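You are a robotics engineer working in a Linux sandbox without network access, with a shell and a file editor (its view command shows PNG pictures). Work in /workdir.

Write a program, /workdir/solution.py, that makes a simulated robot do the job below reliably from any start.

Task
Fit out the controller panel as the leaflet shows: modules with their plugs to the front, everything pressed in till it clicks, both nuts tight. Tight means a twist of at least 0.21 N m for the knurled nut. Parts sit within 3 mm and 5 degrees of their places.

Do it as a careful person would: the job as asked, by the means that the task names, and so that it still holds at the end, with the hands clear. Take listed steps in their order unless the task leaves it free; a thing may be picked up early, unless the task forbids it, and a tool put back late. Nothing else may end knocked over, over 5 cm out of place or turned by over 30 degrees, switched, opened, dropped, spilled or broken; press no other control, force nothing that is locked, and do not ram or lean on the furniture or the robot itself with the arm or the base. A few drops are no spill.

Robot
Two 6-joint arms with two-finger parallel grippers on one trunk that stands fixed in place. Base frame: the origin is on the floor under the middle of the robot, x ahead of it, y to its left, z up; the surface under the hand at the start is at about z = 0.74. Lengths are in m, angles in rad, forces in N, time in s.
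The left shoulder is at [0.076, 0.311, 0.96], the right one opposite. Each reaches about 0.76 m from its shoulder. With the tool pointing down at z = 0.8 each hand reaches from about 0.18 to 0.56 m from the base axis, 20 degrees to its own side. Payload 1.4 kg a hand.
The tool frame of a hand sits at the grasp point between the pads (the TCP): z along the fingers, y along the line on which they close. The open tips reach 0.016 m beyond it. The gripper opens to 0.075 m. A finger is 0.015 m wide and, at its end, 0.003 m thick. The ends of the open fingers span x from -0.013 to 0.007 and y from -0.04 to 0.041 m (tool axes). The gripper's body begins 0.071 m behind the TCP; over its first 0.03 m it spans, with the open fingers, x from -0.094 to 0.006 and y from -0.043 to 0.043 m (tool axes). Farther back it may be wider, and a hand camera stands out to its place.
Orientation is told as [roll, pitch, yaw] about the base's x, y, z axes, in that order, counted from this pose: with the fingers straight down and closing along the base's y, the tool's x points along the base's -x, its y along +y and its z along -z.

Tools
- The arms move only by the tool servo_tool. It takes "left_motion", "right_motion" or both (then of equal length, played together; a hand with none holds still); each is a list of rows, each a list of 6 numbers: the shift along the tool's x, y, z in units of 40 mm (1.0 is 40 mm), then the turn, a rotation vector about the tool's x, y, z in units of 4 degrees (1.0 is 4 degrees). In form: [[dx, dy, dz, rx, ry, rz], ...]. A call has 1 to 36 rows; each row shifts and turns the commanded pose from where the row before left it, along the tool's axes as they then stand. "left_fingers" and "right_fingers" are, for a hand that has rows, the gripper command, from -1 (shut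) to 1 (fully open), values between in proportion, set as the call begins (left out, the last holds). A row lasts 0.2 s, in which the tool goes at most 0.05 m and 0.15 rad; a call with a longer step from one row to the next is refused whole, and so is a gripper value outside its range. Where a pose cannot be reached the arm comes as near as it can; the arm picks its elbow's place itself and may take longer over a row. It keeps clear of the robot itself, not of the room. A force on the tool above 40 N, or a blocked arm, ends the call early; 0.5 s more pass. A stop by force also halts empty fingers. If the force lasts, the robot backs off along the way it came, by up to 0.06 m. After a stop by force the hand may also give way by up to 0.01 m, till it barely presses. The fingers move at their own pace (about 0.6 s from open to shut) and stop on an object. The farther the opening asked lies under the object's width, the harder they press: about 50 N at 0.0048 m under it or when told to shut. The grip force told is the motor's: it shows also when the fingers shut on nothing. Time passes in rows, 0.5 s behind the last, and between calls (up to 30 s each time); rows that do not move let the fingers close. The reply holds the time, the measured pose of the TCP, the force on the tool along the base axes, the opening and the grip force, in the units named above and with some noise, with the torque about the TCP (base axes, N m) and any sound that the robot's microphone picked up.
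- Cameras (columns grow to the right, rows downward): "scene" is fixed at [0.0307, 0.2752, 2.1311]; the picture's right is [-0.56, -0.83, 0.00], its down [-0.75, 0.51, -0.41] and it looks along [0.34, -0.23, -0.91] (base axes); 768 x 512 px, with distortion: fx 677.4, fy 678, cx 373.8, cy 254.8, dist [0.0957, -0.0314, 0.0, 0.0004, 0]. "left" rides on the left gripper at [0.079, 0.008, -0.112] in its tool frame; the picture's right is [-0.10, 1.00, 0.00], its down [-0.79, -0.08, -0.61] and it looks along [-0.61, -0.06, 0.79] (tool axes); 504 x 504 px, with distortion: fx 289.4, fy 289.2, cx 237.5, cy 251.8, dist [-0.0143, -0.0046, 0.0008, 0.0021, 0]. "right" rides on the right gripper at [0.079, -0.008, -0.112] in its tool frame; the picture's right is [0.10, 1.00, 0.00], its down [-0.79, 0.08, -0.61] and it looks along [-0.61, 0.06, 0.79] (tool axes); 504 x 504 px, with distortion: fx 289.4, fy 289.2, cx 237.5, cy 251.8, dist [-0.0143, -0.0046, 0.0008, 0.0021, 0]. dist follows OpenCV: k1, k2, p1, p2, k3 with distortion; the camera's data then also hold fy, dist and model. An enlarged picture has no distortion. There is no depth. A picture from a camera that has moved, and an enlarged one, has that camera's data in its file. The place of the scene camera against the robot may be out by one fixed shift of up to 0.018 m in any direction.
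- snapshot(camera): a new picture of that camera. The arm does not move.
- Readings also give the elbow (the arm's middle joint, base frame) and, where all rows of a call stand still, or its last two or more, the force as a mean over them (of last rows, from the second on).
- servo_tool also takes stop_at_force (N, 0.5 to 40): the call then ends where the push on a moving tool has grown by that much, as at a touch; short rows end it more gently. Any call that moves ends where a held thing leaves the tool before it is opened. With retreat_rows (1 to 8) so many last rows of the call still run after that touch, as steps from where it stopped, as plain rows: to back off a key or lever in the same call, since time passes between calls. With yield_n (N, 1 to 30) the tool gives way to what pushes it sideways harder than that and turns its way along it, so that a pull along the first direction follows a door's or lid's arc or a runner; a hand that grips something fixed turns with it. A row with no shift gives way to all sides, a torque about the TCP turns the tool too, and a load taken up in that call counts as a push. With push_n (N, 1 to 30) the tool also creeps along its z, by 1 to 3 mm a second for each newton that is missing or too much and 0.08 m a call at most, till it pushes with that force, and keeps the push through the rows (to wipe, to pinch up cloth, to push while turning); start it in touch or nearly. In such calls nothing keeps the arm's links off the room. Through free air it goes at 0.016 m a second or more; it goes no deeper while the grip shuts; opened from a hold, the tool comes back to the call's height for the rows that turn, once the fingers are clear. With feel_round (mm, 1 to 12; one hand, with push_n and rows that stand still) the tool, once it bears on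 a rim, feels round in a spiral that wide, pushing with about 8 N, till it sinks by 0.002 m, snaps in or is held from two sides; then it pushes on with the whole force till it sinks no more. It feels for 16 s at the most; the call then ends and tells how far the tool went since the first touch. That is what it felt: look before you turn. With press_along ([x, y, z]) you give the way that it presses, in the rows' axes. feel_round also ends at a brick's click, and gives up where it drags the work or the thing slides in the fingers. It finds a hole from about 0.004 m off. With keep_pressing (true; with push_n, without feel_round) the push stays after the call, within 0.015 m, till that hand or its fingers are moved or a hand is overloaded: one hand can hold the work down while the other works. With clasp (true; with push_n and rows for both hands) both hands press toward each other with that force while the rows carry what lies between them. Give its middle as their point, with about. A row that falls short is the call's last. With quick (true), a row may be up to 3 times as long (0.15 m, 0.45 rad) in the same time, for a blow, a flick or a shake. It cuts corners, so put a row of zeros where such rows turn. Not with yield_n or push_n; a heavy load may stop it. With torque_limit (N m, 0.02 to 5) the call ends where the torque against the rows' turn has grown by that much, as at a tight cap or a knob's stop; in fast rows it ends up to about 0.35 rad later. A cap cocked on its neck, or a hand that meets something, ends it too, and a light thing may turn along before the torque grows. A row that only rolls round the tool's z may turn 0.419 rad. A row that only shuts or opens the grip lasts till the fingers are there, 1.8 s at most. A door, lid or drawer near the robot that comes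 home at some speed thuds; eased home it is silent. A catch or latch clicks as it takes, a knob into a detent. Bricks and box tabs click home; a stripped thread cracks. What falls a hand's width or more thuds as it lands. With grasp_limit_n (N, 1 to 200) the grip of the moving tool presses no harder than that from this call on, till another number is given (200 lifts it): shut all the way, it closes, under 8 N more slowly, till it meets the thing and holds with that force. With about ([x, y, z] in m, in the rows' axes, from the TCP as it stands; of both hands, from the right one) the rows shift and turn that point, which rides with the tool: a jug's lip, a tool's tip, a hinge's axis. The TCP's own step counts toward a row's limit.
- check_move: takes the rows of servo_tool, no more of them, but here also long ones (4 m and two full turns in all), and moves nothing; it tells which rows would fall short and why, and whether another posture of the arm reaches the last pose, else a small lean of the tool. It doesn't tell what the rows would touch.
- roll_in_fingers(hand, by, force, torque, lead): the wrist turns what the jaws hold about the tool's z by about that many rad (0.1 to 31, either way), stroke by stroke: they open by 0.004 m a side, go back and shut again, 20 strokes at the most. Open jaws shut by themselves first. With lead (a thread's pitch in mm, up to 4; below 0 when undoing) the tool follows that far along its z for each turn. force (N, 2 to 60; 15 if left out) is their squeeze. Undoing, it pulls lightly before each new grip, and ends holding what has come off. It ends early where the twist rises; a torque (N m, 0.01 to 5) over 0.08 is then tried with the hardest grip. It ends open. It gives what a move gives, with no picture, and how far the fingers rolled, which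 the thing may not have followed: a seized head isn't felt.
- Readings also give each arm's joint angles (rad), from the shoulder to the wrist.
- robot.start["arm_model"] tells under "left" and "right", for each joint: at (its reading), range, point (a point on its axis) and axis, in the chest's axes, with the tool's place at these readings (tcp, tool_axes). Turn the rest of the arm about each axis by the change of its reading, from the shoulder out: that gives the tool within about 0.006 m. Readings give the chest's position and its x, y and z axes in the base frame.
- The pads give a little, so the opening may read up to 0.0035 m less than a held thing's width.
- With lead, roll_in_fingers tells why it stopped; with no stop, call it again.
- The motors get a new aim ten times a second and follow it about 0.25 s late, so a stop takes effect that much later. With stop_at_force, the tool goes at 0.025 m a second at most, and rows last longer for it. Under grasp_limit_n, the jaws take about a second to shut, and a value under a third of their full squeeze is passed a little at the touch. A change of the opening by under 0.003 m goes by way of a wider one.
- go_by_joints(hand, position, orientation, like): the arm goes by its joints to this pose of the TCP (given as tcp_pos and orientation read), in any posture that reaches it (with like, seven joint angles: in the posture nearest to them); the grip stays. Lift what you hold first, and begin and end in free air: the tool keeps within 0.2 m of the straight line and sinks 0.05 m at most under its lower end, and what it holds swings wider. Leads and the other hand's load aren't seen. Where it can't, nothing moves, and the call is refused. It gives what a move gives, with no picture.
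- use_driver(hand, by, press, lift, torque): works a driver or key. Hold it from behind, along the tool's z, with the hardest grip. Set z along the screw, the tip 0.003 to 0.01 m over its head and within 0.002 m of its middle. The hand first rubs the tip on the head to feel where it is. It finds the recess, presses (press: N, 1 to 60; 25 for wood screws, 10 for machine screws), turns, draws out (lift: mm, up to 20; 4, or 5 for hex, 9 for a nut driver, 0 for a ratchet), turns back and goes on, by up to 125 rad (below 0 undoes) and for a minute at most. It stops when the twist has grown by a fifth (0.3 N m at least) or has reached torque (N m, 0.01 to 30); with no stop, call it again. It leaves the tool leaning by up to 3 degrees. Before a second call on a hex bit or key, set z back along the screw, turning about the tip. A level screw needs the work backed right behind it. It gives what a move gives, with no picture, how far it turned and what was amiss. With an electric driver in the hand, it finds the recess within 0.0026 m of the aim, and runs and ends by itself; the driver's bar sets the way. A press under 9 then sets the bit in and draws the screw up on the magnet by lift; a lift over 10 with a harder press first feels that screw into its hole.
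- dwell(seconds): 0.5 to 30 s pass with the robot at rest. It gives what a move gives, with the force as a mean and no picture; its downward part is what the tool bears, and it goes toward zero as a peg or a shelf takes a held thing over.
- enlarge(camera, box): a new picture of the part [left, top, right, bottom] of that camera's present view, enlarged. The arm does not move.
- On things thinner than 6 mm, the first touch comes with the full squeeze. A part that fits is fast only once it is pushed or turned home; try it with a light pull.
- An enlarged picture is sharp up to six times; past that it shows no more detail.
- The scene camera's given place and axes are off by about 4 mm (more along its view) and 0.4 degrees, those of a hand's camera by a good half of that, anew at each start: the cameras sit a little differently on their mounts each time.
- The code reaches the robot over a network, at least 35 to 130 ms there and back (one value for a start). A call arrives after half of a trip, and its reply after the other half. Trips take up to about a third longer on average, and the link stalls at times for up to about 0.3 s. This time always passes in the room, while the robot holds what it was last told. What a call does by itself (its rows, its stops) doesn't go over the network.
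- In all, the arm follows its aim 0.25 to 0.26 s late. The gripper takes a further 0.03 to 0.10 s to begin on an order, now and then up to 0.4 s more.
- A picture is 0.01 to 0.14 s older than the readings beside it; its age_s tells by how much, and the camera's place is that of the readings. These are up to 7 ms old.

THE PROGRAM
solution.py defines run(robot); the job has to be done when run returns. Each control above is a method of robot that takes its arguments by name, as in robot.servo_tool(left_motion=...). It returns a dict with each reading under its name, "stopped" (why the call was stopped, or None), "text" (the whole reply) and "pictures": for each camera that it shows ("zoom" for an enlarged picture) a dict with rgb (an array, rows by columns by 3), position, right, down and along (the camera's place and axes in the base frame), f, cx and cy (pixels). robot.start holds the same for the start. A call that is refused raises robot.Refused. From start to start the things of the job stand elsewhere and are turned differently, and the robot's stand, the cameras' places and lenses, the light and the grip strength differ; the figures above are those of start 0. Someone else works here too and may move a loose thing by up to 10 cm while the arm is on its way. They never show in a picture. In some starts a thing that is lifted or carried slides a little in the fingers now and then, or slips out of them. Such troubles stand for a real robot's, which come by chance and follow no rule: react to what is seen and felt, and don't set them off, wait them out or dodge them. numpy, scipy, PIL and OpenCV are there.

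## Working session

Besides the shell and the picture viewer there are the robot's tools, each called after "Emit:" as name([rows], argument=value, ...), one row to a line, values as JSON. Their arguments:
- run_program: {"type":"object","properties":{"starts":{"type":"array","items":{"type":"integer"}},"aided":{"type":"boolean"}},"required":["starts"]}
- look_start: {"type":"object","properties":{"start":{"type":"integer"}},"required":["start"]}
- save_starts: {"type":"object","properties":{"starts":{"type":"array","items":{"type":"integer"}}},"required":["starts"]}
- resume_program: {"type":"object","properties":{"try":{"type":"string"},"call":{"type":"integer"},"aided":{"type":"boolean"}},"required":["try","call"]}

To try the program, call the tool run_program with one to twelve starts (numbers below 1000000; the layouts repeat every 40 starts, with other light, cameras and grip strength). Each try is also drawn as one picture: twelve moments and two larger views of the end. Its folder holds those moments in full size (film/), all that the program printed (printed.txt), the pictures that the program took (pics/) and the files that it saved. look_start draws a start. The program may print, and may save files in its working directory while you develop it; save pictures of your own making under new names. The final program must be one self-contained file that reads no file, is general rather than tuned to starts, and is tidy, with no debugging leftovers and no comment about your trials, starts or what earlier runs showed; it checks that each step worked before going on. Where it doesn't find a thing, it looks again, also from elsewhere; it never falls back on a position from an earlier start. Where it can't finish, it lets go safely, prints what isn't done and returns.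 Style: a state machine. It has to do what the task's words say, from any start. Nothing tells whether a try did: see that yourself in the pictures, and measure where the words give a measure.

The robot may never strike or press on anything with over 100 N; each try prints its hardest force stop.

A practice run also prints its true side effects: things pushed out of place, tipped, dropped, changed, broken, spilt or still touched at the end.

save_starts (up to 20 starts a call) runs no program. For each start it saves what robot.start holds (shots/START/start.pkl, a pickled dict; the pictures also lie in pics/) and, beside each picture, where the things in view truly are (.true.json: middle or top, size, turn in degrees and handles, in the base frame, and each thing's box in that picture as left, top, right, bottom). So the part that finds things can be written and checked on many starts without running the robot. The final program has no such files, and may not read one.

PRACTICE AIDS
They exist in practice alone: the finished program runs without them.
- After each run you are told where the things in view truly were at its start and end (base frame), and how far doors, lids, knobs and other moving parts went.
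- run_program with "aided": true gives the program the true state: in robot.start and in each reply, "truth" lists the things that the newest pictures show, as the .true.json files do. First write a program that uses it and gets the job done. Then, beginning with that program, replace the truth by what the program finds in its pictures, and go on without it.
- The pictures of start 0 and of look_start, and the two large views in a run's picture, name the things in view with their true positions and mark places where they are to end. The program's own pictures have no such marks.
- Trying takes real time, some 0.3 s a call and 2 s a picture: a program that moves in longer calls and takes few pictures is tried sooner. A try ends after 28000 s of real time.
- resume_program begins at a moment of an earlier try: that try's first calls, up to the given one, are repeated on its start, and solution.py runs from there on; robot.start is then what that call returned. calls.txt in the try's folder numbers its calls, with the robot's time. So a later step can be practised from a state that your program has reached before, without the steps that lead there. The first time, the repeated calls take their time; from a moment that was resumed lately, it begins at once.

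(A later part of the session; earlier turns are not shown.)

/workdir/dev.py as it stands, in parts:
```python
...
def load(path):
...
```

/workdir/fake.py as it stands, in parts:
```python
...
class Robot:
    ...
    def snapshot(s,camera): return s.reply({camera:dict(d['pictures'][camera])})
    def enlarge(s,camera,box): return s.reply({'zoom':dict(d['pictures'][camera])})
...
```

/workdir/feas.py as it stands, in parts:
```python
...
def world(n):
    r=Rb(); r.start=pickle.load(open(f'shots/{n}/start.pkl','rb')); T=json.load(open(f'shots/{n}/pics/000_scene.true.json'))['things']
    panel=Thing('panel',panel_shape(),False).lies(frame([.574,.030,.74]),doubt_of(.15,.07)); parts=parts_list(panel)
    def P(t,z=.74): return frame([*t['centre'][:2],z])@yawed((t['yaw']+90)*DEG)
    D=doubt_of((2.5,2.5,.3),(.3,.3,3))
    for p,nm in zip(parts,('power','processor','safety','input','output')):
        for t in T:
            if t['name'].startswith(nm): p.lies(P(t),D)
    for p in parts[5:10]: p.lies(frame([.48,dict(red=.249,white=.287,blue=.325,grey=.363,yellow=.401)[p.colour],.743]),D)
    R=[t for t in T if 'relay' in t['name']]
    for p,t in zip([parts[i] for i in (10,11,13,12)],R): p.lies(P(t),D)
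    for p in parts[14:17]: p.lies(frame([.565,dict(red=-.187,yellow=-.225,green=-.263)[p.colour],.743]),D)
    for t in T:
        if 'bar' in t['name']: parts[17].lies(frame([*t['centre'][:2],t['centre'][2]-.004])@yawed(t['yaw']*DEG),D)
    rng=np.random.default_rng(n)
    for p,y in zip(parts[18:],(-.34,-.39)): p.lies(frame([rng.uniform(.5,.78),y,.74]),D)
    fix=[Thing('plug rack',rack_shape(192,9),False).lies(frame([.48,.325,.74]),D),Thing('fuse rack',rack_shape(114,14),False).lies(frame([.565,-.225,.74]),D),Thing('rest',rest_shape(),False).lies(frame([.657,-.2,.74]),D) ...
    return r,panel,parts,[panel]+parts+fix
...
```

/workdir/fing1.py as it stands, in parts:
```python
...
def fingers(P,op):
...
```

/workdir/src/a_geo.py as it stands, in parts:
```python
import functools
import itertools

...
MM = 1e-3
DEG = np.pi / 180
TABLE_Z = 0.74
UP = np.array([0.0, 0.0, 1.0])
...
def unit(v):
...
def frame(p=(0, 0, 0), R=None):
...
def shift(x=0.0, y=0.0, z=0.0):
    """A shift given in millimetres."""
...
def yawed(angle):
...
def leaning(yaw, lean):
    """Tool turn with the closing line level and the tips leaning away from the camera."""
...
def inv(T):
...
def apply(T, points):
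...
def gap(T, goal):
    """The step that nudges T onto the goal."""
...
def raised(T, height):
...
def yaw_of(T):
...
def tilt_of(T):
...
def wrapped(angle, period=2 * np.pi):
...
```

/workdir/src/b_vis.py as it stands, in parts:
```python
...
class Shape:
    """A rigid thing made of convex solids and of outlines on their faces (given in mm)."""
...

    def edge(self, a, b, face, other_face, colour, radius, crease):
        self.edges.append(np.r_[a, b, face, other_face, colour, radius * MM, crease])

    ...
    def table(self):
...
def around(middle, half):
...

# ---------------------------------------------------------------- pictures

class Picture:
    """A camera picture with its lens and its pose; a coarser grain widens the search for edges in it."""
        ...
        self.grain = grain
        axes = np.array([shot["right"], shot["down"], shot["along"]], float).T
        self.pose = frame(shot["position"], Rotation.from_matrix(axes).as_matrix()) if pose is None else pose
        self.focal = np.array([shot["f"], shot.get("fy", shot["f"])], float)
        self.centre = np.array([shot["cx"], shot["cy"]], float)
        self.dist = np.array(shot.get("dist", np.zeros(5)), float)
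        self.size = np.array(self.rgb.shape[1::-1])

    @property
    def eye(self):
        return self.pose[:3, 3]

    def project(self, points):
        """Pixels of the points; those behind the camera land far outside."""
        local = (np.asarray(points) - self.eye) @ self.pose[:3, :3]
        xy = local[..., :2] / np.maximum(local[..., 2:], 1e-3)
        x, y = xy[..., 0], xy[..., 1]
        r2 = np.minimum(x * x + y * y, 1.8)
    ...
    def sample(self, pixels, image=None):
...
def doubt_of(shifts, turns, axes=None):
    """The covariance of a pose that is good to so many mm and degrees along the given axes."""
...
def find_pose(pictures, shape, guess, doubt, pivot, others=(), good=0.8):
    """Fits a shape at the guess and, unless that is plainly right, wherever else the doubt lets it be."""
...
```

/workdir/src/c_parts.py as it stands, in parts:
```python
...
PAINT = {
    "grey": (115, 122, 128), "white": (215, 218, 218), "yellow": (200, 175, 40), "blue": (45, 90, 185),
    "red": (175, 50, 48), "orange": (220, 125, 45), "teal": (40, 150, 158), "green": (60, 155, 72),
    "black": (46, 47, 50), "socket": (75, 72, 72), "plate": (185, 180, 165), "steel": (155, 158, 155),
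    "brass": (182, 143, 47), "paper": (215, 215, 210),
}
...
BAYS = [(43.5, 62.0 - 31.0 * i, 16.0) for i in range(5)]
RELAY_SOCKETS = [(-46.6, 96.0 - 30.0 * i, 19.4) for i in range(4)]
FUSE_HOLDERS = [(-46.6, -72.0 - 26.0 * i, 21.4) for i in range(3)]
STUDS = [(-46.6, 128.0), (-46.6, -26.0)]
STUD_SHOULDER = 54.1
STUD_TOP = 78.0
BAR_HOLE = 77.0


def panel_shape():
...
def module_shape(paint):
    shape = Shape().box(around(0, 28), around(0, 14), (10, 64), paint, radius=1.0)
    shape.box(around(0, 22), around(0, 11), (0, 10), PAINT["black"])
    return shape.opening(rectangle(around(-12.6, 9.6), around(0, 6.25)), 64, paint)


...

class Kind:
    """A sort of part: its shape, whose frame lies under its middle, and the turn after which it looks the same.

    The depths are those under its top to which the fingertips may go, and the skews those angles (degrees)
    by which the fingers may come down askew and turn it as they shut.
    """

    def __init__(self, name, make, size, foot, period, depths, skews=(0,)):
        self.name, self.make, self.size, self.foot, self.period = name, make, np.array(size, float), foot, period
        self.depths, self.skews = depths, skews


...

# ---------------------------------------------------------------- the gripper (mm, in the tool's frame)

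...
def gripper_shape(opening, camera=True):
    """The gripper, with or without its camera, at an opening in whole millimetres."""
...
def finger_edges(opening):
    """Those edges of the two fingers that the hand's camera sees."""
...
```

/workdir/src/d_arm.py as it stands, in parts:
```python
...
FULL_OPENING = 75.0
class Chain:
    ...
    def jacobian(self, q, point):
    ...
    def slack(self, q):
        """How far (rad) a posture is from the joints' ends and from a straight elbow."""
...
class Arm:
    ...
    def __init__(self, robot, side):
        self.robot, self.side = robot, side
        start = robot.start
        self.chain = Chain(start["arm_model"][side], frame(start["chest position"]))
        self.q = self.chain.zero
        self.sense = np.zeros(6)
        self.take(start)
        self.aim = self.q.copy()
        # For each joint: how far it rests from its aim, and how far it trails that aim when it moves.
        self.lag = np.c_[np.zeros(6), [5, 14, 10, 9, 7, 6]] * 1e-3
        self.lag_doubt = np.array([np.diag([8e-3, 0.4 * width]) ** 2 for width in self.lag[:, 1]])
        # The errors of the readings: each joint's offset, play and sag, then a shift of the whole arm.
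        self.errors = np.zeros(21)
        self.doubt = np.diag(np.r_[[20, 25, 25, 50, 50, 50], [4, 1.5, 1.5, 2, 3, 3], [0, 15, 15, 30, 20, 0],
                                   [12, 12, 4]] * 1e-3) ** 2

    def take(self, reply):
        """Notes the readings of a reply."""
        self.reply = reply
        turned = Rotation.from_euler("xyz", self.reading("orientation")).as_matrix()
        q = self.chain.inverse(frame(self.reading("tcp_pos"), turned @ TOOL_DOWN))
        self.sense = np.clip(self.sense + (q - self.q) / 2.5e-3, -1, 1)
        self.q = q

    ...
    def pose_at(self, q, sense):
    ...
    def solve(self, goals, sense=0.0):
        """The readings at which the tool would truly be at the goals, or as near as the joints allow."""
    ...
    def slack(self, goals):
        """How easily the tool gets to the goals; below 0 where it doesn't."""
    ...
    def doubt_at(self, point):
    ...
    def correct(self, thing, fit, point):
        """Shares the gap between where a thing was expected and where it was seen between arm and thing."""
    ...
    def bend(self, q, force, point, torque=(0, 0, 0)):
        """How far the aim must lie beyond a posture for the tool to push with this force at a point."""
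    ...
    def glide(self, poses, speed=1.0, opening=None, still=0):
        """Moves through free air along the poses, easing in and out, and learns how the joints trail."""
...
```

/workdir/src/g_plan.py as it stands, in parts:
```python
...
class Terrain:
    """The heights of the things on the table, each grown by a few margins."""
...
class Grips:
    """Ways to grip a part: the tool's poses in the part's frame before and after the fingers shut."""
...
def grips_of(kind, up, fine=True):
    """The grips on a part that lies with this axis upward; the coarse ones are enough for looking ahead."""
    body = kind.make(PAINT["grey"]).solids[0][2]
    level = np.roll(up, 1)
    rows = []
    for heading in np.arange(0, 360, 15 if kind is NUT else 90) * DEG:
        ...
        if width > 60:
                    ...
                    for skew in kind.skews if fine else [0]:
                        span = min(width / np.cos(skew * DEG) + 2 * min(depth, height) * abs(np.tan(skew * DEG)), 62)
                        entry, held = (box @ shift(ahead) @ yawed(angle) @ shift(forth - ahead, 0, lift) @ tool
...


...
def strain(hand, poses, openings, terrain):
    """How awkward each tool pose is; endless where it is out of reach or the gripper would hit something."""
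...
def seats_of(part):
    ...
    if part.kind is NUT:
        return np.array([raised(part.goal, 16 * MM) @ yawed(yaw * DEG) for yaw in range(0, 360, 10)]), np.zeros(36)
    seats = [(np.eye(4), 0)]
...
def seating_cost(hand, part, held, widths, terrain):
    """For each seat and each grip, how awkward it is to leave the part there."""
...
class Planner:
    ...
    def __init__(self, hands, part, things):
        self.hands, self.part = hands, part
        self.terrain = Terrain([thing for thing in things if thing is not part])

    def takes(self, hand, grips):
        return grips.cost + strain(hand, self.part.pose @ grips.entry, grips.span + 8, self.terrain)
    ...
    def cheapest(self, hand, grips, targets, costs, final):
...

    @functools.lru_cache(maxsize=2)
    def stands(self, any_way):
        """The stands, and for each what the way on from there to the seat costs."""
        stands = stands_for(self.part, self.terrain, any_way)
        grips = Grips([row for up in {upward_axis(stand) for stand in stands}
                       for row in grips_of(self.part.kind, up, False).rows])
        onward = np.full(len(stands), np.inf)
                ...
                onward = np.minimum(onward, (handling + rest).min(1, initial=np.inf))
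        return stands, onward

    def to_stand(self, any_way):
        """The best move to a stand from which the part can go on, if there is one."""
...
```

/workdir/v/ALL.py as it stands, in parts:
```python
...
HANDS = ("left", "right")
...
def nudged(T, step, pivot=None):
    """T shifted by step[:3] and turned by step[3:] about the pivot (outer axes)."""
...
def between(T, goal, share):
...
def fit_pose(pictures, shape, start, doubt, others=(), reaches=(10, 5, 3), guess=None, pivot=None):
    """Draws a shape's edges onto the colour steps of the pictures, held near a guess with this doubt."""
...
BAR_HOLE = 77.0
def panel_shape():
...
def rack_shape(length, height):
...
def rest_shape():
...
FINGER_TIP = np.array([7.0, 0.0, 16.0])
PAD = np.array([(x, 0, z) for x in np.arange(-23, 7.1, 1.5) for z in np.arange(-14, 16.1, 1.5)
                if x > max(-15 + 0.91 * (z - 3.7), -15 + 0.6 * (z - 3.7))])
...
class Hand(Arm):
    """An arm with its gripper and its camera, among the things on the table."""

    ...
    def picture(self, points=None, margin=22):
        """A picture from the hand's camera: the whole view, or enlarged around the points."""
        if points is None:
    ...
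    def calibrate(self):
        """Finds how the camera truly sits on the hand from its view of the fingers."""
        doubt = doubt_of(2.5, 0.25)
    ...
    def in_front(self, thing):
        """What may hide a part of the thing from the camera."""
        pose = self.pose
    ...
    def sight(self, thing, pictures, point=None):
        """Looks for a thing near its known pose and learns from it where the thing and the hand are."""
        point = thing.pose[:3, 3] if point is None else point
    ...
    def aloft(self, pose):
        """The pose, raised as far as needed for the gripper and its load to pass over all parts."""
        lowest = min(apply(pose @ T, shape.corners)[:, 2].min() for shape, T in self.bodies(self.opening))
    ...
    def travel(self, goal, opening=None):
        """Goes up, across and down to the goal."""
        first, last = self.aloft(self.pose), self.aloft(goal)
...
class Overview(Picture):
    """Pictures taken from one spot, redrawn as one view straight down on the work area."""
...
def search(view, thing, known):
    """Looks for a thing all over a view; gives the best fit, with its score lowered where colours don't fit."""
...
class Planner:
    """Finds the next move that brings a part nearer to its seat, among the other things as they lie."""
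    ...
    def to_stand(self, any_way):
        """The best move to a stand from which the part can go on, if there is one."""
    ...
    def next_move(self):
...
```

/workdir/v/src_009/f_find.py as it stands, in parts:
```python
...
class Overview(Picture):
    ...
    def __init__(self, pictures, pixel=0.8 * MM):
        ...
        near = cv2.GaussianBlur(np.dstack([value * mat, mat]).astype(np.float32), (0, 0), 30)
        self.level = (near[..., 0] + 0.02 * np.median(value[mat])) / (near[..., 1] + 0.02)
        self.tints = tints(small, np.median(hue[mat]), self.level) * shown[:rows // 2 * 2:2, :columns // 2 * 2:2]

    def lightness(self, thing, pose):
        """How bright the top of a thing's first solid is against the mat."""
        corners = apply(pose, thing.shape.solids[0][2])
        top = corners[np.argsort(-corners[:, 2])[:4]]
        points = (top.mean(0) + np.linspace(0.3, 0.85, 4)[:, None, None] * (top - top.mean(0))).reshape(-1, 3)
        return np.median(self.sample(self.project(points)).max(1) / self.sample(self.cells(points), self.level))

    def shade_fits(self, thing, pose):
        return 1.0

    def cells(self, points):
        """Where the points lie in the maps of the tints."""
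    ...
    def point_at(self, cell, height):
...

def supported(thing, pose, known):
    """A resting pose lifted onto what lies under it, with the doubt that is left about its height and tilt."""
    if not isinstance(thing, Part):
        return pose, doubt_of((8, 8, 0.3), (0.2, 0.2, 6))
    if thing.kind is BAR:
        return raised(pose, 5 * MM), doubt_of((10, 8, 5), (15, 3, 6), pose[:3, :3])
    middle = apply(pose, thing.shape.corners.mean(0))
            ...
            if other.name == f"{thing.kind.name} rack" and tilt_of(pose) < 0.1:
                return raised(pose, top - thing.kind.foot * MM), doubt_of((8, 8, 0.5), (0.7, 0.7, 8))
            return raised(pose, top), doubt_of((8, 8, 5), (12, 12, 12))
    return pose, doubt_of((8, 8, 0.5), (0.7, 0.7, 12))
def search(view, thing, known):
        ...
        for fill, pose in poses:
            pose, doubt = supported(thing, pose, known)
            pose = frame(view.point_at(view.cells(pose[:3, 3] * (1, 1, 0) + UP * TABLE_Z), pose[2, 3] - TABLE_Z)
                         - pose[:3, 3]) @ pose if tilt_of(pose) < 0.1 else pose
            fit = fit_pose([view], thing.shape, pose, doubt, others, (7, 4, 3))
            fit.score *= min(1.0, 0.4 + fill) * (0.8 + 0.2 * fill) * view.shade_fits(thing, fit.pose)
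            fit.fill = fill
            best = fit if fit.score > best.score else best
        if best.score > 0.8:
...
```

```bash
cd /workdir
python - <<'E'
s=open('src/b_vis.py').read()
s=s.replace('''    def edge(self, a, b''','''    def joined(self, other, pose):
        """This shape with another fixed to it."""
        both, R = Shape(), pose[:3, :3]
        both.solids = self.solids + [(normals @ R.T, offsets + normals @ R.T @ pose[:3, 3], apply(pose, corners))
                                     for normals, offsets, corners in other.solids]
        both.paints = self.paints + other.paints
        both.edges = self.edges + [np.r_[apply(pose, row[:3]), apply(pose, row[3:6]), R @ row[6:9], R @ row[9:12],
                                         row[12:]] for row in other.edges]
        return both

    def edge(self, a, b''')
open('src/b_vis.py','w').write(s)

s=open('src/c_parts.py').read()
a=s.index('class Kind:'); b=s.index('# ---------------------------------------------------------------- the gripper')
s=s[:a]+'''@dataclasses.dataclass(frozen=True)
class Kind:
    """A sort of part. Its frame lies under its middle."""

    name: str
    make: object
    height: float
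    foot: float  # how far it reaches into its socket
    touch: float  # how far above its seat it first meets the panel
    period: float  # the turn after which it looks the same
    depths: tuple  # how far under its top the fingertips may go
    skews: tuple = (0,)  # by how many degrees the fingers may come down askew and turn it as they shut


MODULE = Kind("module", module_shape, 64, 10, 10, 2 * np.pi, (20, 17, 14), (0, -20, 20))
PLUG = Kind("plug", plug_shape, 22, 6, 6, np.pi, (13.5, 11))
RELAY = Kind("relay", relay_shape, 40, 6, 6, np.pi, (20, 17, 14, 11))
FUSE = Kind("fuse", fuse_shape, 32, 11, 11, np.pi, (17, 14, 7.5))
BAR = Kind("bar", bar_shape, 8, 0, STUD_TOP - STUD_SHOULDER, np.pi, (13, 10, 6.5), (0, -15, 15, -30, 30, -45, 45))
NUT = Kind("nut", nut_shape, 12, 0, STUD_TOP - STUD_SHOULDER - BAR.height, 0, (10.5,))


class Thing:
    """Something on the table, with its pose and the doubt about that pose as far as they are known."""

    def __init__(self, name, shape, loose=False):
        self.name, self.shape, self.loose = name, shape, loose
        self.pose = self.doubt = None

    def lies(self, pose, doubt=None):
        self.pose, self.doubt = pose, doubt
        return self


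class Part(Thing):
    """A part to be fitted, with its seat in the panel's frame."""

    def __init__(self, kind, colour, panel, x, y, rim, yaw=0.0):
        super().__init__(f"{colour} {kind.name}", kind.make(PAINT[colour]), True)
        self.kind, self.colour, self.panel = kind, colour, panel
        self.seat = shift(x, y, rim - kind.foot) @ yawed(yaw)

    @property
    def goal(self):
        return self.panel.pose @ self.seat

    def off_seat(self, pose):
        """The step from the seat, turned as near to the pose as the part's symmetry lets it be, to that pose."""
        yaw = yaw_of(inv(self.goal) @ pose)
        return gap(self.goal @ yawed(yaw - (wrapped(yaw, self.kind.period) if self.kind.period else 0)), pose)


def parts_list(panel):
    """The parts in the leaflet's order."""
    colours = ("grey", "white", "yellow", "blue", "red")
    modules = [Part(MODULE, colour, panel, *bay) for colour, bay in zip(colours, BAYS)]
    plugs = [Part(PLUG, colour, panel, x + MODULE_SOCKET, y, z - MODULE.foot + MODULE.height)
             for colour, (x, y, z) in zip(colours, BAYS)]
    relays = [Part(RELAY, colour, panel, *socket)
              for colour, socket in zip(("orange", "teal", "teal", "orange"), RELAY_SOCKETS)]
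    fuses = [Part(FUSE, colour, panel, *holder) for colour, holder in zip(("yellow", "green", "red"), FUSE_HOLDERS)]
    bar = Part(BAR, "steel", panel, *np.mean(STUDS, 0), STUD_SHOULDER, np.pi / 2)
    nuts = [Part(NUT, "brass", panel, *stud, STUD_SHOULDER + BAR.height) for stud in STUDS]
    return modules + plugs + relays + fuses + [bar] + nuts


'''+s[b:]
s=s.replace("BAR_HOLE = 77.0\n","BAR_HOLE = 77.0\nMODULE_SOCKET = -12.6\n").replace("around(-12.6, 9.6)","around(MODULE_SOCKET, 9.6)")
open('src/c_parts.py','w').write(s)
s=open('src/a_geo.py').read()
s=s.replace("import functools\n","import collections\nimport dataclasses\nimport functools\n")
open('src/a_geo.py','w').write(s)

s=open('src/g_plan.py').read()
s=s.replace("2 * min(depth, height) * abs","1.7 * depth * abs")
s=s.replace("raised(part.goal, 16 * MM) @ yawed","raised(part.goal, NUT.touch * MM) @ yawed")
s=s.replace('''        self.terrain = Terrain([thing for thing in things if thing is not part])
''','''        self.terrain = Terrain([thing for thing in things if thing is not part])
        self.known_stands = {}
''')
s=s.replace('''    @functools.lru_cache(maxsize=2)
    def stands(self, any_way):
        """The stands, and for each what the way on from there to the seat costs."""
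''','''    def stands(self, any_way):
        """The stands, and for each what the way on from there to the seat costs."""
        if any_way in self.known_stands:
            return self.known_stands[any_way]
''').replace('''        return stands, onward

''','''        self.known_stands[any_way] = stands, onward
        return stands, onward

''')
s+='''
    def with_load(self, hand):
        """The best move for the part as it lies in the fingers, if there is one."""
        held, width = inv(hand.hold), round(hand.opening + 1)
        grips = Grips([(held, held, width, width, 0.0)])
        moves = self.cheapest(hand, grips, *seating_cost(hand, self.part, grips.held, grips.width, self.terrain), True)
        for any_way, limit in ((False, np.inf), (True, np.inf), (True, 50)):
            if not moves:
                stands, onward = self.stands(any_way)
                leaving = strain(hand, stands[:, None] @ grips.held, width + 8, self.terrain)
                moves = self.cheapest(hand, grips, stands, leaving + np.minimum(onward, limit)[:, None], False)
        return moves[0] if moves else None
'''
open('src/g_plan.py','w').write(s)

s=open('src/f_find.py').read()
s=s.replace('''    def shade_fits(self, thing, pose):
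        return 1.0

''','')
s=s.replace(" * view.shade_fits(thing, fit.pose)","").replace("            fit.fill = fill\n","")
s=s.replace('''    def lightness(self, thing, pose):
        """How bright the top of a thing's first solid is against the mat."""
        corners = apply(pose, thing.shape.solids[0][2])
''','''    def lightness(self, shape, pose):
        """How bright the top of a shape's first solid is."""
        corners = apply(pose, shape.solids[0][2])
''').replace("np.median(self.sample(self.project(points)).max(1) / self.sample(self.cells(points), self.level))","np.median(self.sample(self.project(points)).mean(1))")
s=s.replace("self.level = (near","level = (near").replace("np.median(hue[mat]), self.level)","np.median(hue[mat]), level)")
s=s.replace('''            pose, doubt = supported(thing, pose, known)
            pose = frame(view.point_at(view.cells(pose[:3, 3] * (1, 1, 0) + UP * TABLE_Z), pose[2, 3] - TABLE_Z)
                         - pose[:3, 3]) @ pose if tilt_of(pose) < 0.1 else pose
            fit''','''            height, doubt = support(thing, pose, known)
            ray = view.eye - pose[:3, 3]
            pose = frame(ray * height / ray[2]) @ pose
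            fit''')
s=s.replace('''def supported(thing, pose, known):
    """A resting pose lifted onto what lies under it, with the doubt that is left about its height and tilt."""''','''def support(thing, pose, known):
    """How far a resting pose has to be lifted onto what lies under it, and the doubt about the pose then."""''')
s=s.replace("return pose, doubt_of","return 0.0, doubt_of").replace("return raised(pose, 5 * MM),","return 5 * MM,").replace("return raised(pose, top - thing.kind.foot * MM),","return top - thing.kind.foot * MM,").replace("return raised(pose, top),","return top,")
open('src/f_find.py','w').write(s)
E
cat > src/e_hand.py <<'E'


# ---------------------------------------------------------------- the hands

CLEAR_Z = TABLE_Z + 0.105
SEEN = 0.55


class Trouble(Exception):
    """A move was cut short, or the load was lost."""


class Hand(Arm):
    """An arm with its gripper and its camera, among the things on the table."""

    def __init__(self, robot, side, things):
        super().__init__(robot, side)
        self.things = things
        self.way = 1 if side == "left" else -1
        self.lens = Picture(robot.start["pictures"][side])
        self.mount = inv(self.chain.pose(self.q)) @ self.lens.pose
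        self.load = self.hold = None
        self.parked = False

    # ------------------------------------------------------------ seeing

    def picture(self, points=None, margin=22):
        """A picture from the hand's camera: the whole view, or enlarged around the points."""
        if points is None:
            return Picture(self.robot.snapshot(camera=self.side)["pictures"][self.side], self.pose @ self.mount)
        self.lens.pose = self.pose @ self.mount
        pixels = self.lens.project(points)
        low, high = pixels.min(0) - margin, pixels.max(0) + margin
        side = np.clip((high - low).max(), 110, self.lens.size.min())
        corner = np.clip((low + high - side) / 2, 0, self.lens.size - side)
        reply = self.robot.enlarge(camera=self.side, box=[int(v) for v in np.r_[corner, corner + side]])
        return Picture(reply["pictures"]["zoom"], self.pose @ self.mount, np.sqrt(self.lens.size.min() / side))

    def close_up(self, part, *poses):
        return self.picture(np.vstack([apply(pose, part.shape.corners) for pose in poses]), 40)

    def calibrate(self):
        """Finds how the camera truly sits on the hand from its view of the fingers."""
        doubt = doubt_of(2.5, 0.25)
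        for opening in (FULL_OPENING, 30):
            self.grip(opening)
            edges = finger_edges(self.opening * MM)
            picture = self.picture(apply(self.pose, edges.table[:, :3]), 10)
            picture.pose = self.mount
            fit = find_pose([picture], edges, np.eye(4), doubt, picture.eye, good=1)
            if fit.score > SEEN:
                self.mount, doubt = inv(fit.pose) @ self.mount, fit.doubt + doubt_of(0.2, 0.02)

    def in_front(self, thing):
        """What may hide a part of the thing from the camera."""
        pose = self.pose
        others = [(gripper_shape(round(self.opening), False), pose, 0.6 * MM)]
        for other in self.things:
            if other is self.load and other is not thing:
                others.append((other.shape, pose @ self.hold, 0.8 * MM))
            elif other is not thing and other.pose is not None:
                others.append((other.shape, other.pose, min(3 * MM, np.sqrt(other.doubt[0, 0])) - 0.2 * MM))
        return others

    def find(self, thing, picture, guess, doubt, point):
        picture.pose = self.pose @ self.mount
        return find_pose([picture], thing.shape, guess, doubt, point, self.in_front(thing))

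    def sight(self, thing, picture, point=None):
        """Looks for a thing near its known pose and learns from it where the thing and the hand are."""
        point = thing.pose[:3, 3] if point is None else point
        doubt = self.doubt_at(point) + thing.doubt
        fit = self.find(thing, picture, thing.pose, doubt, point)
        if fit.score < SEEN and not thing.loose:
            fit = self.find(thing, picture, thing.pose, 6 * doubt, point)
        if fit.score < SEEN:
            return False
        miss = np.r_[apply(fit.pose @ inv(thing.pose), point) - point, gap(thing.pose, fit.pose)[3:]]
        surprise = miss @ np.linalg.solve(doubt + fit.doubt, miss) / 25
        if surprise > 1 and thing.loose:
            thing.doubt = thing.doubt + np.outer(miss, miss)
        elif surprise > 1:
            self.doubt = self.doubt * min(surprise, 4)
        self.correct(thing, fit, point)
        return True

    def sight_load(self, picture, slide, twist, guesses=None):
        """Finds how the load lies in the fingers, where it may have slid by so many mm and degrees."""
        pose = self.pose
        doubt = doubt_of((slide, 0.8, slide), (1.2, twist, 1.2), pose[:3, :3])
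        if guesses:
            doubt = doubt + doubt_of(2, (2, 2, 5))
        fit = max((self.find(self.load, picture, pose @ hold, doubt, pose[:3, 3]) for hold in guesses or [self.hold]),
                  key=lambda fit: fit.score)
        if fit.score > SEEN:
            self.hold = inv(pose) @ fit.pose
        return fit.score > SEEN

    def load_in_place(self):
        """Where the load is against the panel, from one close picture; None if the picture doesn't show it."""
        part, panel = self.load, self.load.panel
        picture = self.close_up(part, self.pose @ self.hold, part.goal)
        fit = self.find(panel, picture, panel.pose, doubt_of(2, 0.6), part.goal[:3, 3])
        if fit.score > SEEN and (self.sight_load(picture, 1, 1) or self.sight_load(picture, 5, 8)):
            return panel.pose @ inv(fit.pose) @ self.pose @ self.hold
        return None

    # ------------------------------------------------------------ moving

    def send(self, aims, opening=None, still=0, **options):
        self.parked = False
        super().send(aims, opening, still, **options)
        if self.load and ("left the tool" in (self.reply["stopped"] or "") or self.opening < 4):
            raise Trouble("the part slipped out of the fingers")

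    def grip(self, opening, **options):
        self.send(self.aim, opening, still=1, **options)

    def move(self, poses, speed=1.0, opening=None, still=0):
        """Goes through free air along the poses."""
        self.glide(poses, speed, opening, still)
        if "left the tool" in (self.reply["stopped"] or ""):
            self.glide(poses, speed, opening, still)
        if self.reply["stopped"]:
            raise Trouble(self.reply["stopped"])

    def lift(self, height, speed=0.4):
        self.move([raised(self.pose, height * MM)], speed)

    def aloft(self, pose):
        """The pose, raised as far as needed for the gripper and its load to pass over all parts."""
        lowest = apply(pose, gripper_shape(round(self.opening)).corners)[:, 2].min()
        if self.load:
            lowest = min(lowest, apply(pose @ self.hold, self.load.shape.corners)[:, 2].min())
        return raised(pose, max(0.0, CLEAR_Z - lowest))

    def travel(self, goal, opening=None, still=2):
        """Goes up, across and down to the goal."""
        first, last = self.aloft(self.pose), self.aloft(goal)
        ends = self.solve(np.array([first, last]))
        across = [self.aloft(self.pose_at(q, self.sense)) for q in np.linspace(*ends, 7)[1:-1]]
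        self.move([first] + across + [last, goal], opening=opening, still=still)

    def park(self):
        if not self.parked:
            self.travel(frame((0.2, 0.42 * self.way, 0.9)) @ leaning(0.9 * self.way, -10 * DEG), still=0)
            self.parked = True

    def look_at(self, point):
        """Goes to where the camera looks down on a point of the table; gives its picture."""
        outward = point[:2] - self.chain.points[0, :2]
        poses = np.array([frame((*(point[:2] - back * unit(outward)), height))
                          @ leaning(np.arctan2(outward[1], outward[0]), np.arctan2(back + 0.05, 0.33) - 32 * DEG)
                          for back, height in ((0.04, 0.92), (0.12, 0.92), (0.2, 0.91), (0.28, 0.9), (0.36, 0.89))])
        self.travel(poses[np.argmax(np.minimum(self.slack(poses), 0.15))], FULL_OPENING, still=3)
        return self.picture()

    def relax(self):
        """Takes the push off, so that nothing jumps when the fingers open."""
        rest = self.q + self.lag[:, 0]
        self.send([(self.aim + rest) / 2, rest])

    def release(self, margin):
        self.load = None
        self.grip(self.opening + margin)


class Descent:
    """A short way straight down onto a pose of the tool. It is run again and again in the same manner,
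    so that the joints' friction errs alike each time and the miss that was seen can be taken out."""

    def __init__(self, hand, goal, point):
        self.hand, self.point = hand, point
        self.path = hand.solve(np.array([raised(goal, height * MM) for height in (14, 10, 6, 2, -2)]))
        self.jacobian = hand.chain.jacobian(self.path[-1], point)
        travel = self.path[-1] - self.path[0]
        sideways = self.jacobian[:2].T @ [-np.sin(self.path[-1, 0]), -np.cos(self.path[-1, 0])]
        way = np.where(np.abs(travel) > 6e-3, np.sign(travel), np.where(sideways > 0, -1, 1))
        rest, width = hand.lag.T
        self.lead = rest + width * way
        self.swing = way * (2 * width + np.where(np.abs(travel) > 6e-3, 0, 8e-3))
        self.runs = 0

    def pushing(self, force, torque=(0, 0, 0), sunk=0.0):
        """The aim at which the tool, sunk so many mm, pushes with this force."""
        return (self.path[-1] + self.lead + (self.path[-1] - self.path[-2]) * sunk / 4
                + self.hand.bend(self.path[-1], force, self.point, torque))

    @property
    def hardest(self):
        """The hardest push down that the arm takes without counting as blocked."""
        chain = self.hand.chain
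        step = gap(chain.pose(self.path[-1]), chain.pose(self.pushing(-15 * UP)))
        return 15 * min(0.112 / np.linalg.norm(step[:3]), 18 * DEG / np.linalg.norm(step[3:]), 1.3)

    def run(self, force=3.0):
        hand, top = self.hand, self.path[0] + self.lead
        rising = [hand.q + hand.lag[:, 0], (hand.q + self.path[0]) / 2 + self.lead - 0.7 * self.swing]
        self.hand.send(rising[self.runs == 0:] + [top - self.swing, top - self.swing, top - self.swing / 3]
                       + list(self.path + self.lead) + [self.pushing(-share * force * UP) for share in (0.5, 1)])
        self.runs += 1

    def take_out(self, miss):
        self.lead = self.lead - np.linalg.solve(self.jacobian, miss * (1, 1, 0, 1, 1, 1)) * (1 if self.runs < 2 else 0.7)

    def press(self, force, sunk, steer=(0, 0), wiggle=0.0, twist=0.0):
        """Pushes down with a growing force, steering and wiggling sideways by so many newtons."""
        aims = []
        for i, share in enumerate(np.linspace(0, 1, 10 if wiggle else 5)):
            sideways = np.multiply(steer, 1 - share) + wiggle * (share < 1) * np.array([np.cos(1.3 * i), np.sin(1.3 * i)])
            down = min(force, 4 + (force - 4) * share * (1.6 if wiggle else 1))
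            aims.append(self.pushing((*sideways, -down), UP * twist * np.sin(0.9 * i) * (share < 1), sunk * share))
        self.hand.send(aims)
E
python - <<'E'
s=open('/workdir/src/d_arm.py').read()
s=s.replace('''        self.sense = np.zeros(6)
        self.take(start)''','''        self.sense = np.zeros(6)
        self.sounds = []
        self.take(start)''')
s=s.replace('''        self.reply = reply
''','''        self.reply = reply
        self.sounds.append(str(reply.get("heard")))
''')
s=s.replace('''    @property
    def opening(self):''','''    def heard(self, sound):
        return any(sound in sounds for sounds in self.sounds)

    @property
    def opening(self):''')
open('/workdir/src/d_arm.py','w').write(s)
E
grep -h ">>" runs/009_start*/log.txt runs/008_start*/log.txt | sed 's/^\[[^]]*\]//' | sort | uniq -c | sort -rn | cut -c1-260 | head -12
```

```text
    101     >> servo_tool None stops so far: 3, the hardest at 40 N
     95     >> servo_tool None stops so far: 2, the hardest at 40 N
     74     >> servo_tool None stops so far: 1
     20     >> servo_tool None stops so far: 1, the hardest at 40 N
      9     >> servo_tool None heard: snap
      8     >> servo_tool None stops so far: 2
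      3     >> servo_tool stopped in row 2 (right hand): the force on the tool passed its limit at 40 N (the readings are from after the stop); the commanded pose is now the measured one stops so far: 1, the hardest at 40 N | stopped in row 2 (right hand): the
      2     >> servo_tool stopped in row 2 (right hand): the arm was blocked; the commanded pose is now the measured one stops so far: 2, the hardest at 40 N | stopped in row 2 (right hand): the arm was blocked; the commanded pose is now the measured one
      2     >> servo_tool None heard: snap | stops so far: 2, the hardest at 40 N
      2     >> servo_tool None heard: snap | stops so far: 1
      1     >> servo_tool stopped in row 3 (right hand): it sank and bears again, or is held from two sides; the commanded pose is now the measured one the right tool went since the first touch: [0.0001, 0.0001, -0.0062] | heard: snap | stopped in row 3 (right
      1     >> servo_tool stopped in row 3 (right hand): it sank and bears again, or is held from two sides; the commanded pose is now the measured one the right tool went since the first touch: [-0.0005, 0.0001, -0.0102] | heard: snap | stopped in row 3 (righ
```

```bash
cd /workdir && python - <<'E'
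s=open('src/e_hand.py').read()
s=s.replace('''        sideways = self.jacobian[:2].T @ [-np.sin(self.path[-1, 0]), -np.cos(self.path[-1, 0])]
        way = np.where(np.abs(travel) > 6e-3, np.sign(travel), np.where(sideways > 0, -1, 1))
''','''        leftward = self.jacobian[:2].T @ [np.sin(self.path[-1, 0]), np.cos(self.path[-1, 0])]
        way = np.sign(np.where(np.abs(travel) > 6e-3, travel, leftward + travel))
''')
open('src/e_hand.py','w').write(s)
E
cat > src/h_job.py <<'E'


# ---------------------------------------------------------------- the job

FOUND = 0.56
THREAD_PITCH = 1.25
TIGHT = 0.36


class Job:
    """The state machine. Each state is a method that does one step, checks it and gives the next state."""

    def __init__(self, robot):
        self.robot = robot
        self.panel = Thing("panel", panel_shape())
        self.waiting = parts_list(self.panel)
        self.fixtures = [Thing("plug rack", rack_shape(192, 9)), Thing("fuse rack", rack_shape(114, 14)),
                         Thing("rest", rest_shape())]
        self.things = [self.panel] + self.fixtures + self.waiting
        self.hands = [Hand(robot, side, self.things) for side in HANDS]
        self.scene_fix = np.eye(4)
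        self.ghosts = []
        self.tries = collections.Counter()
        self.part = self.hand = self.move = self.planner = None

    def run(self):
        state = self.survey
        while state is not None:
            self.tries[state.__name__] += 1
            try:
                state = state() if self.tries[state.__name__] <= 12 else self.finish()
            except (Trouble, self.robot.Refused) as trouble:
                print(f"{state.__name__}: {trouble}")
                state = None if state == self.finish else self.recover

    # ------------------------------------------------------------ looking

    def scene_view(self):
        """The scene camera's view of the work area, sharpened by enlarged pictures, with both arms out of the way."""
        for hand in self.hands:
            hand.park()
        whole = Picture(self.robot.snapshot(camera="scene")["pictures"]["scene"])
        pixels = whole.project([(x, y, TABLE_Z + 0.02) for x in (0.31, 0.83) for y in (-0.48, 0.48)])
        low, high = pixels.min(0).clip(0, whole.size), pixels.max(0).clip(0, whole.size)
        size = whole.size * whole.focal[0] * 0.75 * MM / np.linalg.norm(whole.eye - (0.57, 0, TABLE_Z))
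        counts = np.ceil((high - low) / (0.9 * size)).astype(int)
        pictures = [whole]
        for corner in itertools.product(*map(np.linspace, low, high - size, counts)):
            reply = self.robot.enlarge(camera="scene", box=[int(v) for v in np.r_[corner, corner + size]])
            pictures.append(Picture(reply["pictures"]["zoom"]))
        for picture in pictures:
            picture.pose = self.scene_fix @ picture.pose
        return Overview(pictures)

    def search_for(self, things, view, doubt, ghosts=()):
        """Searches a view for the things, the larger ones first, and notes those that it shows."""
        order = ["module", "rack", "bar", "relay", "fuse", "plug", "nut", "rest"]
        old = {thing: thing.pose for thing in things}
        for thing in things:
            thing.pose = None
        for thing in sorted(things, key=lambda thing: order.index(thing.name.split()[-1])):
            fit = search(view, thing, [other for other in self.things if other.pose is not None] + list(ghosts))
            if fit.score > (FOUND if thing.loose else 0.35):
                thing.lies(fit.pose, fit.doubt + doubt)
        for kind in (MODULE, PLUG):
            self.tell_grey_from_white([part for part in self.waiting if part.kind is kind and part.pose is not None
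                                       and part.colour in ("grey", "white")], view)
        for thing, pose in old.items():
            if thing.pose is None and pose is not None and not any(
                    other.pose is not None and other.loose and np.linalg.norm(other.pose[:3, 3] - pose[:3, 3]) < 15 * MM
                    for other in self.things):
                thing.pose = pose

    @staticmethod
    def tell_grey_from_white(pair, view):
        if len(pair) == 2:
            grey, white = (view.lightness(part.shape, part.pose) for part in pair)
            if grey > 1.1 * white > 20:
                pair[0].pose, pair[1].pose = pair[1].pose, pair[0].pose

    def search_by_hand(self, hand, point):
        """Looks down on a point of the table with a hand's camera and searches there for what is missing."""
        self.use(hand)
        picture = hand.look_at(np.asarray(point))
        hand.sight(self.panel, picture)
        picture.pose = hand.pose @ hand.mount
        missing = [thing for thing in self.things if thing.pose is None]
        self.search_for(missing, Overview([picture]), doubt_of((6, 6, 1), (0.5, 0.5, 2)))

    def use(self, hand):
        self.hand = hand
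        for other in self.hands:
            if other is not hand:
                other.park()

    def survey(self):
        """Finds the panel, and by it how the scene camera truly stands, and then all other things."""
        view = self.scene_view()
        fit = search(view, self.panel, [])
        if fit.score < 0.45:
            return self.survey_by_hand
        seen = fit_pose([view], self.panel.shape, fit.pose, doubt_of((10, 10, 12), (0.5, 0.5, 1)), (), (7, 4, 3, 3)).pose
        self.panel.lies(frame((*seen[:2, 3], TABLE_Z)) @ yawed(yaw_of(seen)), doubt_of(0.15, 0.07))
        self.scene_fix = self.panel.pose @ inv(seen)
        view.pose = self.scene_fix @ view.pose
        self.search_for(self.things[1:], view, doubt_of((2.5, 2.5, 0.3), (0.3, 0.3, 2)))
        return self.calibrate

    def survey_by_hand(self):
        """Looks for the panel with the hands' cameras, where the scene camera doesn't show it."""
        for hand, y in itertools.product(self.hands, (0.05, 0.25)):
            self.use(hand)
            fit = search(Overview([hand.look_at(np.array([0.55, y * hand.way]))]), self.panel, [])
            if fit.score > 0.4:
                self.panel.lies(frame((*fit.pose[:2, 3], TABLE_Z)) @ yawed(yaw_of(fit.pose)), doubt_of(0.15, 0.07))
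                return self.calibrate
        return self.finish

    def calibrate(self):
        """Lets each hand learn how its camera sits and how far its arm is out, by looking at the panel."""
        for hand in self.hands:
            self.use(hand)
            hand.calibrate()
            seen = 0
            for x, y, z, lean in ((-105, 100, 190, 10), (-25, 30, 140, 35)):
                hand.travel(self.panel.pose @ shift(x, y * hand.way, z) @ leaning(0, lean * DEG), FULL_OPENING, 3)
                seen += hand.sight(self.panel, hand.picture())
            if not seen:
                return self.survey
        return self.tour

    def find(self):
        """Looks for all waiting parts anew with the scene camera."""
        self.search_for(list(self.waiting), self.scene_view(), doubt_of((3, 3, 0.3), (0.3, 0.3, 2)), self.ghosts)
        return self.tour

    def tour(self):
        """Goes over the table with the hands' cameras for as long as a part is missing."""
        spots = [(0.52, 0.32), (0.68, 0.3), (0.55, 0.03), (0.36, 0.12), (0.36, 0.42)]
        visits = [(hand, (x, y * hand.way)) for (x, y), hand in itertools.product(spots, self.hands)]
        for hand, point in visits:
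            if all(part.pose is not None for part in self.waiting):
                break
            self.search_by_hand(hand, point)
        return self.choose

    def look_around(self):
        """The part isn't where it was known to be: looks for it around there."""
        part = self.part
        ghost = Thing("ghost", part.shape, True).lies(part.pose)
        part.pose = None
        self.search_by_hand(self.hand, ghost.pose[:2, 3])
        if part.pose is not None:
            return self.choose
        self.ghosts = self.ghosts[-3:] + [ghost]
        return self.find

    # ------------------------------------------------------------ choosing

    def choose(self):
        """Takes up the next part in the leaflet's order; of two like parts, the one that is easier to get."""
        if not self.waiting:
            return self.finish
        self.part = part = self.waiting[0]
        twin = next((other for other in self.waiting[1:] if other.name == part.name and other.pose is not None), None)
        if twin is not None:
            costs = []
            for _ in range(2):
                move = None if part.pose is None else self.plan_for(part).next_move()
                costs.append(np.inf if move is None else move.cost)
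                self.swap(part, twin)
            if costs[1] < costs[0] or part.pose is None:
                self.swap(part, twin)
        return self.find if part.pose is None else self.plan

    @staticmethod
    def swap(part, twin):
        part.pose, part.doubt, twin.pose, twin.doubt = twin.pose, twin.doubt, part.pose, part.doubt

    def plan_for(self, part, things=None):
        return Planner(self.hands, part, self.things if things is None else things)

    def plan(self):
        """Finds a move for the part or, where loose parts are in the way, for one of these."""
        self.planner = self.plan_for(self.part)
        if self.part is self.waiting[0]:
            self.move = self.planner.next_move()
        else:
            self.move = self.planner.to_stand(False) or self.planner.to_stand(True)
        if self.move is not None:
            self.use(self.move.hand)
            return self.approach
        move = self.plan_for(self.part, [thing for thing in self.things if not thing.loose]).next_move()
        if move is not None:
            poses = np.array([self.part.pose @ move.entry, move.target @ move.held])
            for other in self.waiting:
                if other is not self.part and not np.isfinite(
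                        strain(move.hand, poses, [move.span + 8, move.width + 2], Terrain([other]))).all():
                    self.part = other
                    return self.plan
        return self.find

    # ------------------------------------------------------------ picking up

    def above(self, height):
        """The tool's pose for the planned grip, raised till the fingertips are so many mm over the part."""
        pose = self.part.pose @ self.move.entry
        top = apply(self.part.pose, self.part.shape.corners)[:, 2].max()
        return raised(pose, top + height * MM - apply(pose, PAD * MM)[:, 2].min())

    def approach(self):
        """Goes over the part and makes sure that it is still there."""
        hand, part, move = self.hand, self.part, self.move
        openings = np.minimum(move.span + np.array([18, 13, 8]), FULL_OPENING)
        costs = strain(hand, np.array([part.pose @ move.entry] * 3), openings, self.planner.terrain)
        hand.travel(self.above(25), openings[np.argmin(costs + [0, 0.3, 1])])
        planned = part.pose
        if not hand.sight(part, hand.picture()):
            return self.look_around
        moved = gap(planned, part.pose)
        return self.plan if np.linalg.norm(moved[:3]) > 8 * MM or np.linalg.norm(moved[3:]) > 10 * DEG else self.pick

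    def pick(self):
        """Lowers the fingers around the part, shuts them and lifts it."""
        hand, part, move = self.hand, self.part, self.move
        for height in (6, 3):
            hand.move([self.above(height)], 0.5 if height > 3 else 0.2)
            if not hand.sight(part, hand.close_up(part, part.pose)):
                return self.look_around
            aside = (inv(self.above(height)) @ hand.pose)[1, 3] / MM
            if abs(aside) < (hand.opening - move.span) / 2 - 2.5:
                break
        hand.move([part.pose @ move.entry], 0.2)
        short = gap(part.pose @ move.entry, hand.pose)[2]
        if short > 1.5 * MM:
            hand.move([raised(part.pose @ move.entry, -0.5 * short)], 0.2)
        if gap(part.pose @ move.entry, hand.pose)[2] > 5 * MM:
            hand.lift(30)
            return self.plan
        found = inv(hand.pose) @ part.pose
        aligned = frame(((inv(move.held) @ move.entry @ found)[:3, 3] - inv(move.held)[:3, 3]) * (1, 0, 1)) @ inv(move.held)
        hand.send(hand.aim, 0, still=3)
        if not move.width - 4 < hand.opening < move.span + 3:
            hand.grip(min(move.span + 12, FULL_OPENING))
            hand.lift(30)
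            return self.look_around
        hand.load, hand.hold = part, aligned
        origin, part.pose = part.pose, None
        hand.lift(45, 0.5)
        picture = hand.close_up(part, hand.pose @ hand.hold)
        skewed = [between(aligned, found, share) for share in np.linspace(0, 1, 5)] if move.span > move.width else None
        if hand.sight_load(picture, 3, 3, skewed) or hand.sight_load(picture, 8, 15):
            return self.carry
        self.move.target = origin
        return self.set_down

    def carry(self):
        """Chooses where to take the part, as it now lies in the fingers."""
        self.move = self.planner.with_load(self.hand)
        if self.move is None:
            return self.finish
        if not self.move.final:
            return self.set_down
        return self.hover

    def set_down(self):
        """Stands the part on the table, to be taken anew."""
        hand, part, target = self.hand, self.part, self.move.target
        hand.travel(raised(target, 25 * MM) @ inv(hand.hold))
        hand.sight_load(hand.close_up(part, hand.pose @ hand.hold), 3, 4)
        hand.move([raised(target, 14 * MM) @ inv(hand.hold)], 0.3)
        Descent(hand, target @ inv(hand.hold), target[:3, 3]).run(2.0)
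        hand.relax()
        spot = (hand.pose @ hand.hold)[:3, 3]
        part.lies(frame((*spot[:2], target[2, 3]), target[:3, :3]), doubt_of((6, 6, 0.5), (0.7, 0.7, 4)))
        hand.release(8)
        hand.lift(30)
        return self.choose

    # ------------------------------------------------------------ fitting

    def over_seat(self, height):
        """The tool's pose with the part so many mm above where it first touches the panel."""
        part, target = self.part, self.move.target
        return raised(target, part.goal[2, 3] + (part.kind.touch + height) * MM - target[2, 3]) @ inv(self.hand.hold)

    def hover(self):
        """Brings the part over its seat and measures both."""
        hand, part = self.hand, self.part
        point = raised(part.goal, part.kind.touch * MM)[:3, 3]
        hand.travel(self.over_seat(32))
        picture, hold = hand.picture(), hand.hold
        seen = hand.sight_load(picture, 2, 2) or hand.sight_load(picture, 8, 15)
        if not (hand.sight(self.panel, picture, point) and seen):
            hand.lift(20)
            return self.hover
        if np.linalg.norm(gap(hold, hand.hold)[3:]) > 6 * DEG:
            return self.carry
        hand.move([self.over_seat(15)], 0.3)
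        picture = hand.close_up(part, hand.pose @ hand.hold, part.goal)
        hand.sight(self.panel, picture, point)
        hand.sight_load(picture, 1, 1)
        return self.insert

    def insert(self):
        """Lands the part on its socket until it is seen to be in line, then presses it in."""
        hand, part, target = self.hand, self.part, self.move.target
        touch = part.kind.touch
        aim = self.over_seat(0) @ hand.hold
        descent = Descent(hand, self.over_seat(0), aim[:3, 3])
        partly = target[2, 3] - part.goal[2, 3] > 4 * MM and part.kind is MODULE
        hand.sounds.clear()
        for attempt in range(9):
            descent.run()
            pose = hand.load_in_place()
            if pose is None:
                break
            miss = gap(aim, pose)
            aside = np.abs(apply(pose, part.shape.corners[[0]] * 0)[0, :2] - aim[:2, 3]).max() / MM
            if part.kind is BAR:
                aside += abs(miss[5]) * BAR_HOLE
            if miss[2] < -1.2 * MM or aside < 1.6 + 0.1 * attempt:
                if part.kind is NUT:
                    self.descent = descent
                    return self.screw
                force = 7 if partly else 6 if part.kind is BAR else descent.hardest
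                steer = -2 * unit(miss[:2]) * (aside > 0.6)
                for wiggle in (0, 1.5):
                    descent.press(force, touch, steer, wiggle, 0.1 * wiggle * (part.kind is BAR))
                    if hand.heard("snap"):
                        return self.let_go
                    sunk = hand.load_in_place()
                    if sunk is not None and (aim[2, 3] - sunk[2, 3] > (12 if part.kind is BAR else 2.5 if partly else touch - 1.2) * MM):
                        return self.let_go
                if sunk is not None and aim[2, 3] - sunk[2, 3] > 3.5 * MM and part.kind is not BAR:
                    return self.let_go
            descent.take_out(miss)
        hand.relax()
        hand.lift(25)
        return self.hover

    def let_go(self):
        hand, part = self.hand, self.part
        hand.relax()
        part.lies(hand.pose @ hand.hold, doubt_of(2, 2))
        hand.release(5)
        hand.lift(32)
        return self.check

    def check(self):
        """Looks whether the part sits in its place, and whether it has clicked."""
        hand, part = self.hand, self.part
        held = part.pose
        seat = nudged(held, -part.off_seat(held))
        picture = hand.close_up(part, seat, raised(seat, 10 * MM))
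        hand.sight(self.panel, picture, seat[:3, 3])
        fit = hand.find(part, picture, raised(seat, 1 * MM), doubt_of((1, 1, 4), 2), seat[:3, 3])
        if fit.score < SEEN:
            return self.look_around
        part.pose = fit.pose
        off = part.off_seat(fit.pose)
        if np.abs(off[:2]).max() > 3.5 * MM or off[2] > (part.kind.touch - 1) * MM or np.linalg.norm(off[3:]) > 9 * DEG:
            return self.choose
        clicked = hand.heard("snap") or part.kind is BAR or self.tries["press"] >= 2
        return self.fitted if clicked and off[2] < 2 * MM else self.press

    def press(self):
        """Presses the part home with the shut fingertips."""
        part = self.part
        top = apply(part.goal, (4 * MM * (part.kind is MODULE), 0, part.kind.height * MM))
        top[2] = apply(part.pose, (0, 0, part.kind.height * MM))[2]
        poses = np.array([frame(top) @ shift(*-apply(tool, FINGER_TIP)) @ tool for tool in
                          (leaning(yaw * DEG, lean * DEG) for yaw in range(-45, 46, 15) for lean in range(10, 61, 5))])
        terrain = Terrain([thing for thing in self.things if thing is not part])
        costs = [strain(hand, raised(poses, 2 * MM), 0, terrain) + 3 * poses[:, 2, 2] + 3 + (hand is not self.hand)
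                 for hand in self.hands]
        side, best = np.unravel_index(np.argmin(costs), np.shape(costs))
        hand = self.hands[side]
        self.use(hand)
        hand.travel(raised(poses[best], 16 * MM), 0)
        hand.sight(self.panel, hand.picture(), top)
        descent = Descent(hand, poses[best], top)
        hand.sounds.clear()
        descent.run()
        for wiggle in (0, 1.5):
            if not hand.heard("snap"):
                descent.press(descent.hardest, 5, wiggle=wiggle)
        hand.relax()
        hand.move([raised(hand.pose, 20 * MM)], 0.4, 40)
        return self.check

    def fitted(self):
        """Counts the part as one with the panel from now on."""
        self.panel.shape = self.panel.shape.joined(self.part.shape, self.part.seat)
        self.waiting.remove(self.part)
        self.things.remove(self.part)
        self.tries.clear()
        return self.choose

    # ------------------------------------------------------------ trouble and the end

    def recover(self):
        """After a move was cut short: backs off upward, and carries on or looks anew."""
        hand = self.hand
        if hand is None or self.panel.pose is None:
            return self.survey
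        if hand.load and (hand.opening < 4 or "left the tool" in (hand.reply["stopped"] or "")):
            hand.load = None
        hand.send(hand.q + hand.lag[:, 0], None if hand.load else min(hand.opening + 8, FULL_OPENING))
        hand.glide([hand.aloft(raised(hand.pose, 20 * MM))], 0.5)
        return self.carry if hand.load else self.find

    def finish(self):
        """Puts down what a hand still holds, takes both hands away and tells what isn't done."""
        if self.waiting:
            print("Not done:", ", ".join(part.name for part in self.waiting))
        else:
            print("The panel is fitted out.")
        for hand in self.hands:
            hand.park()


def run(robot):
    Job(robot).run()
E
```

```text
(no output)
```

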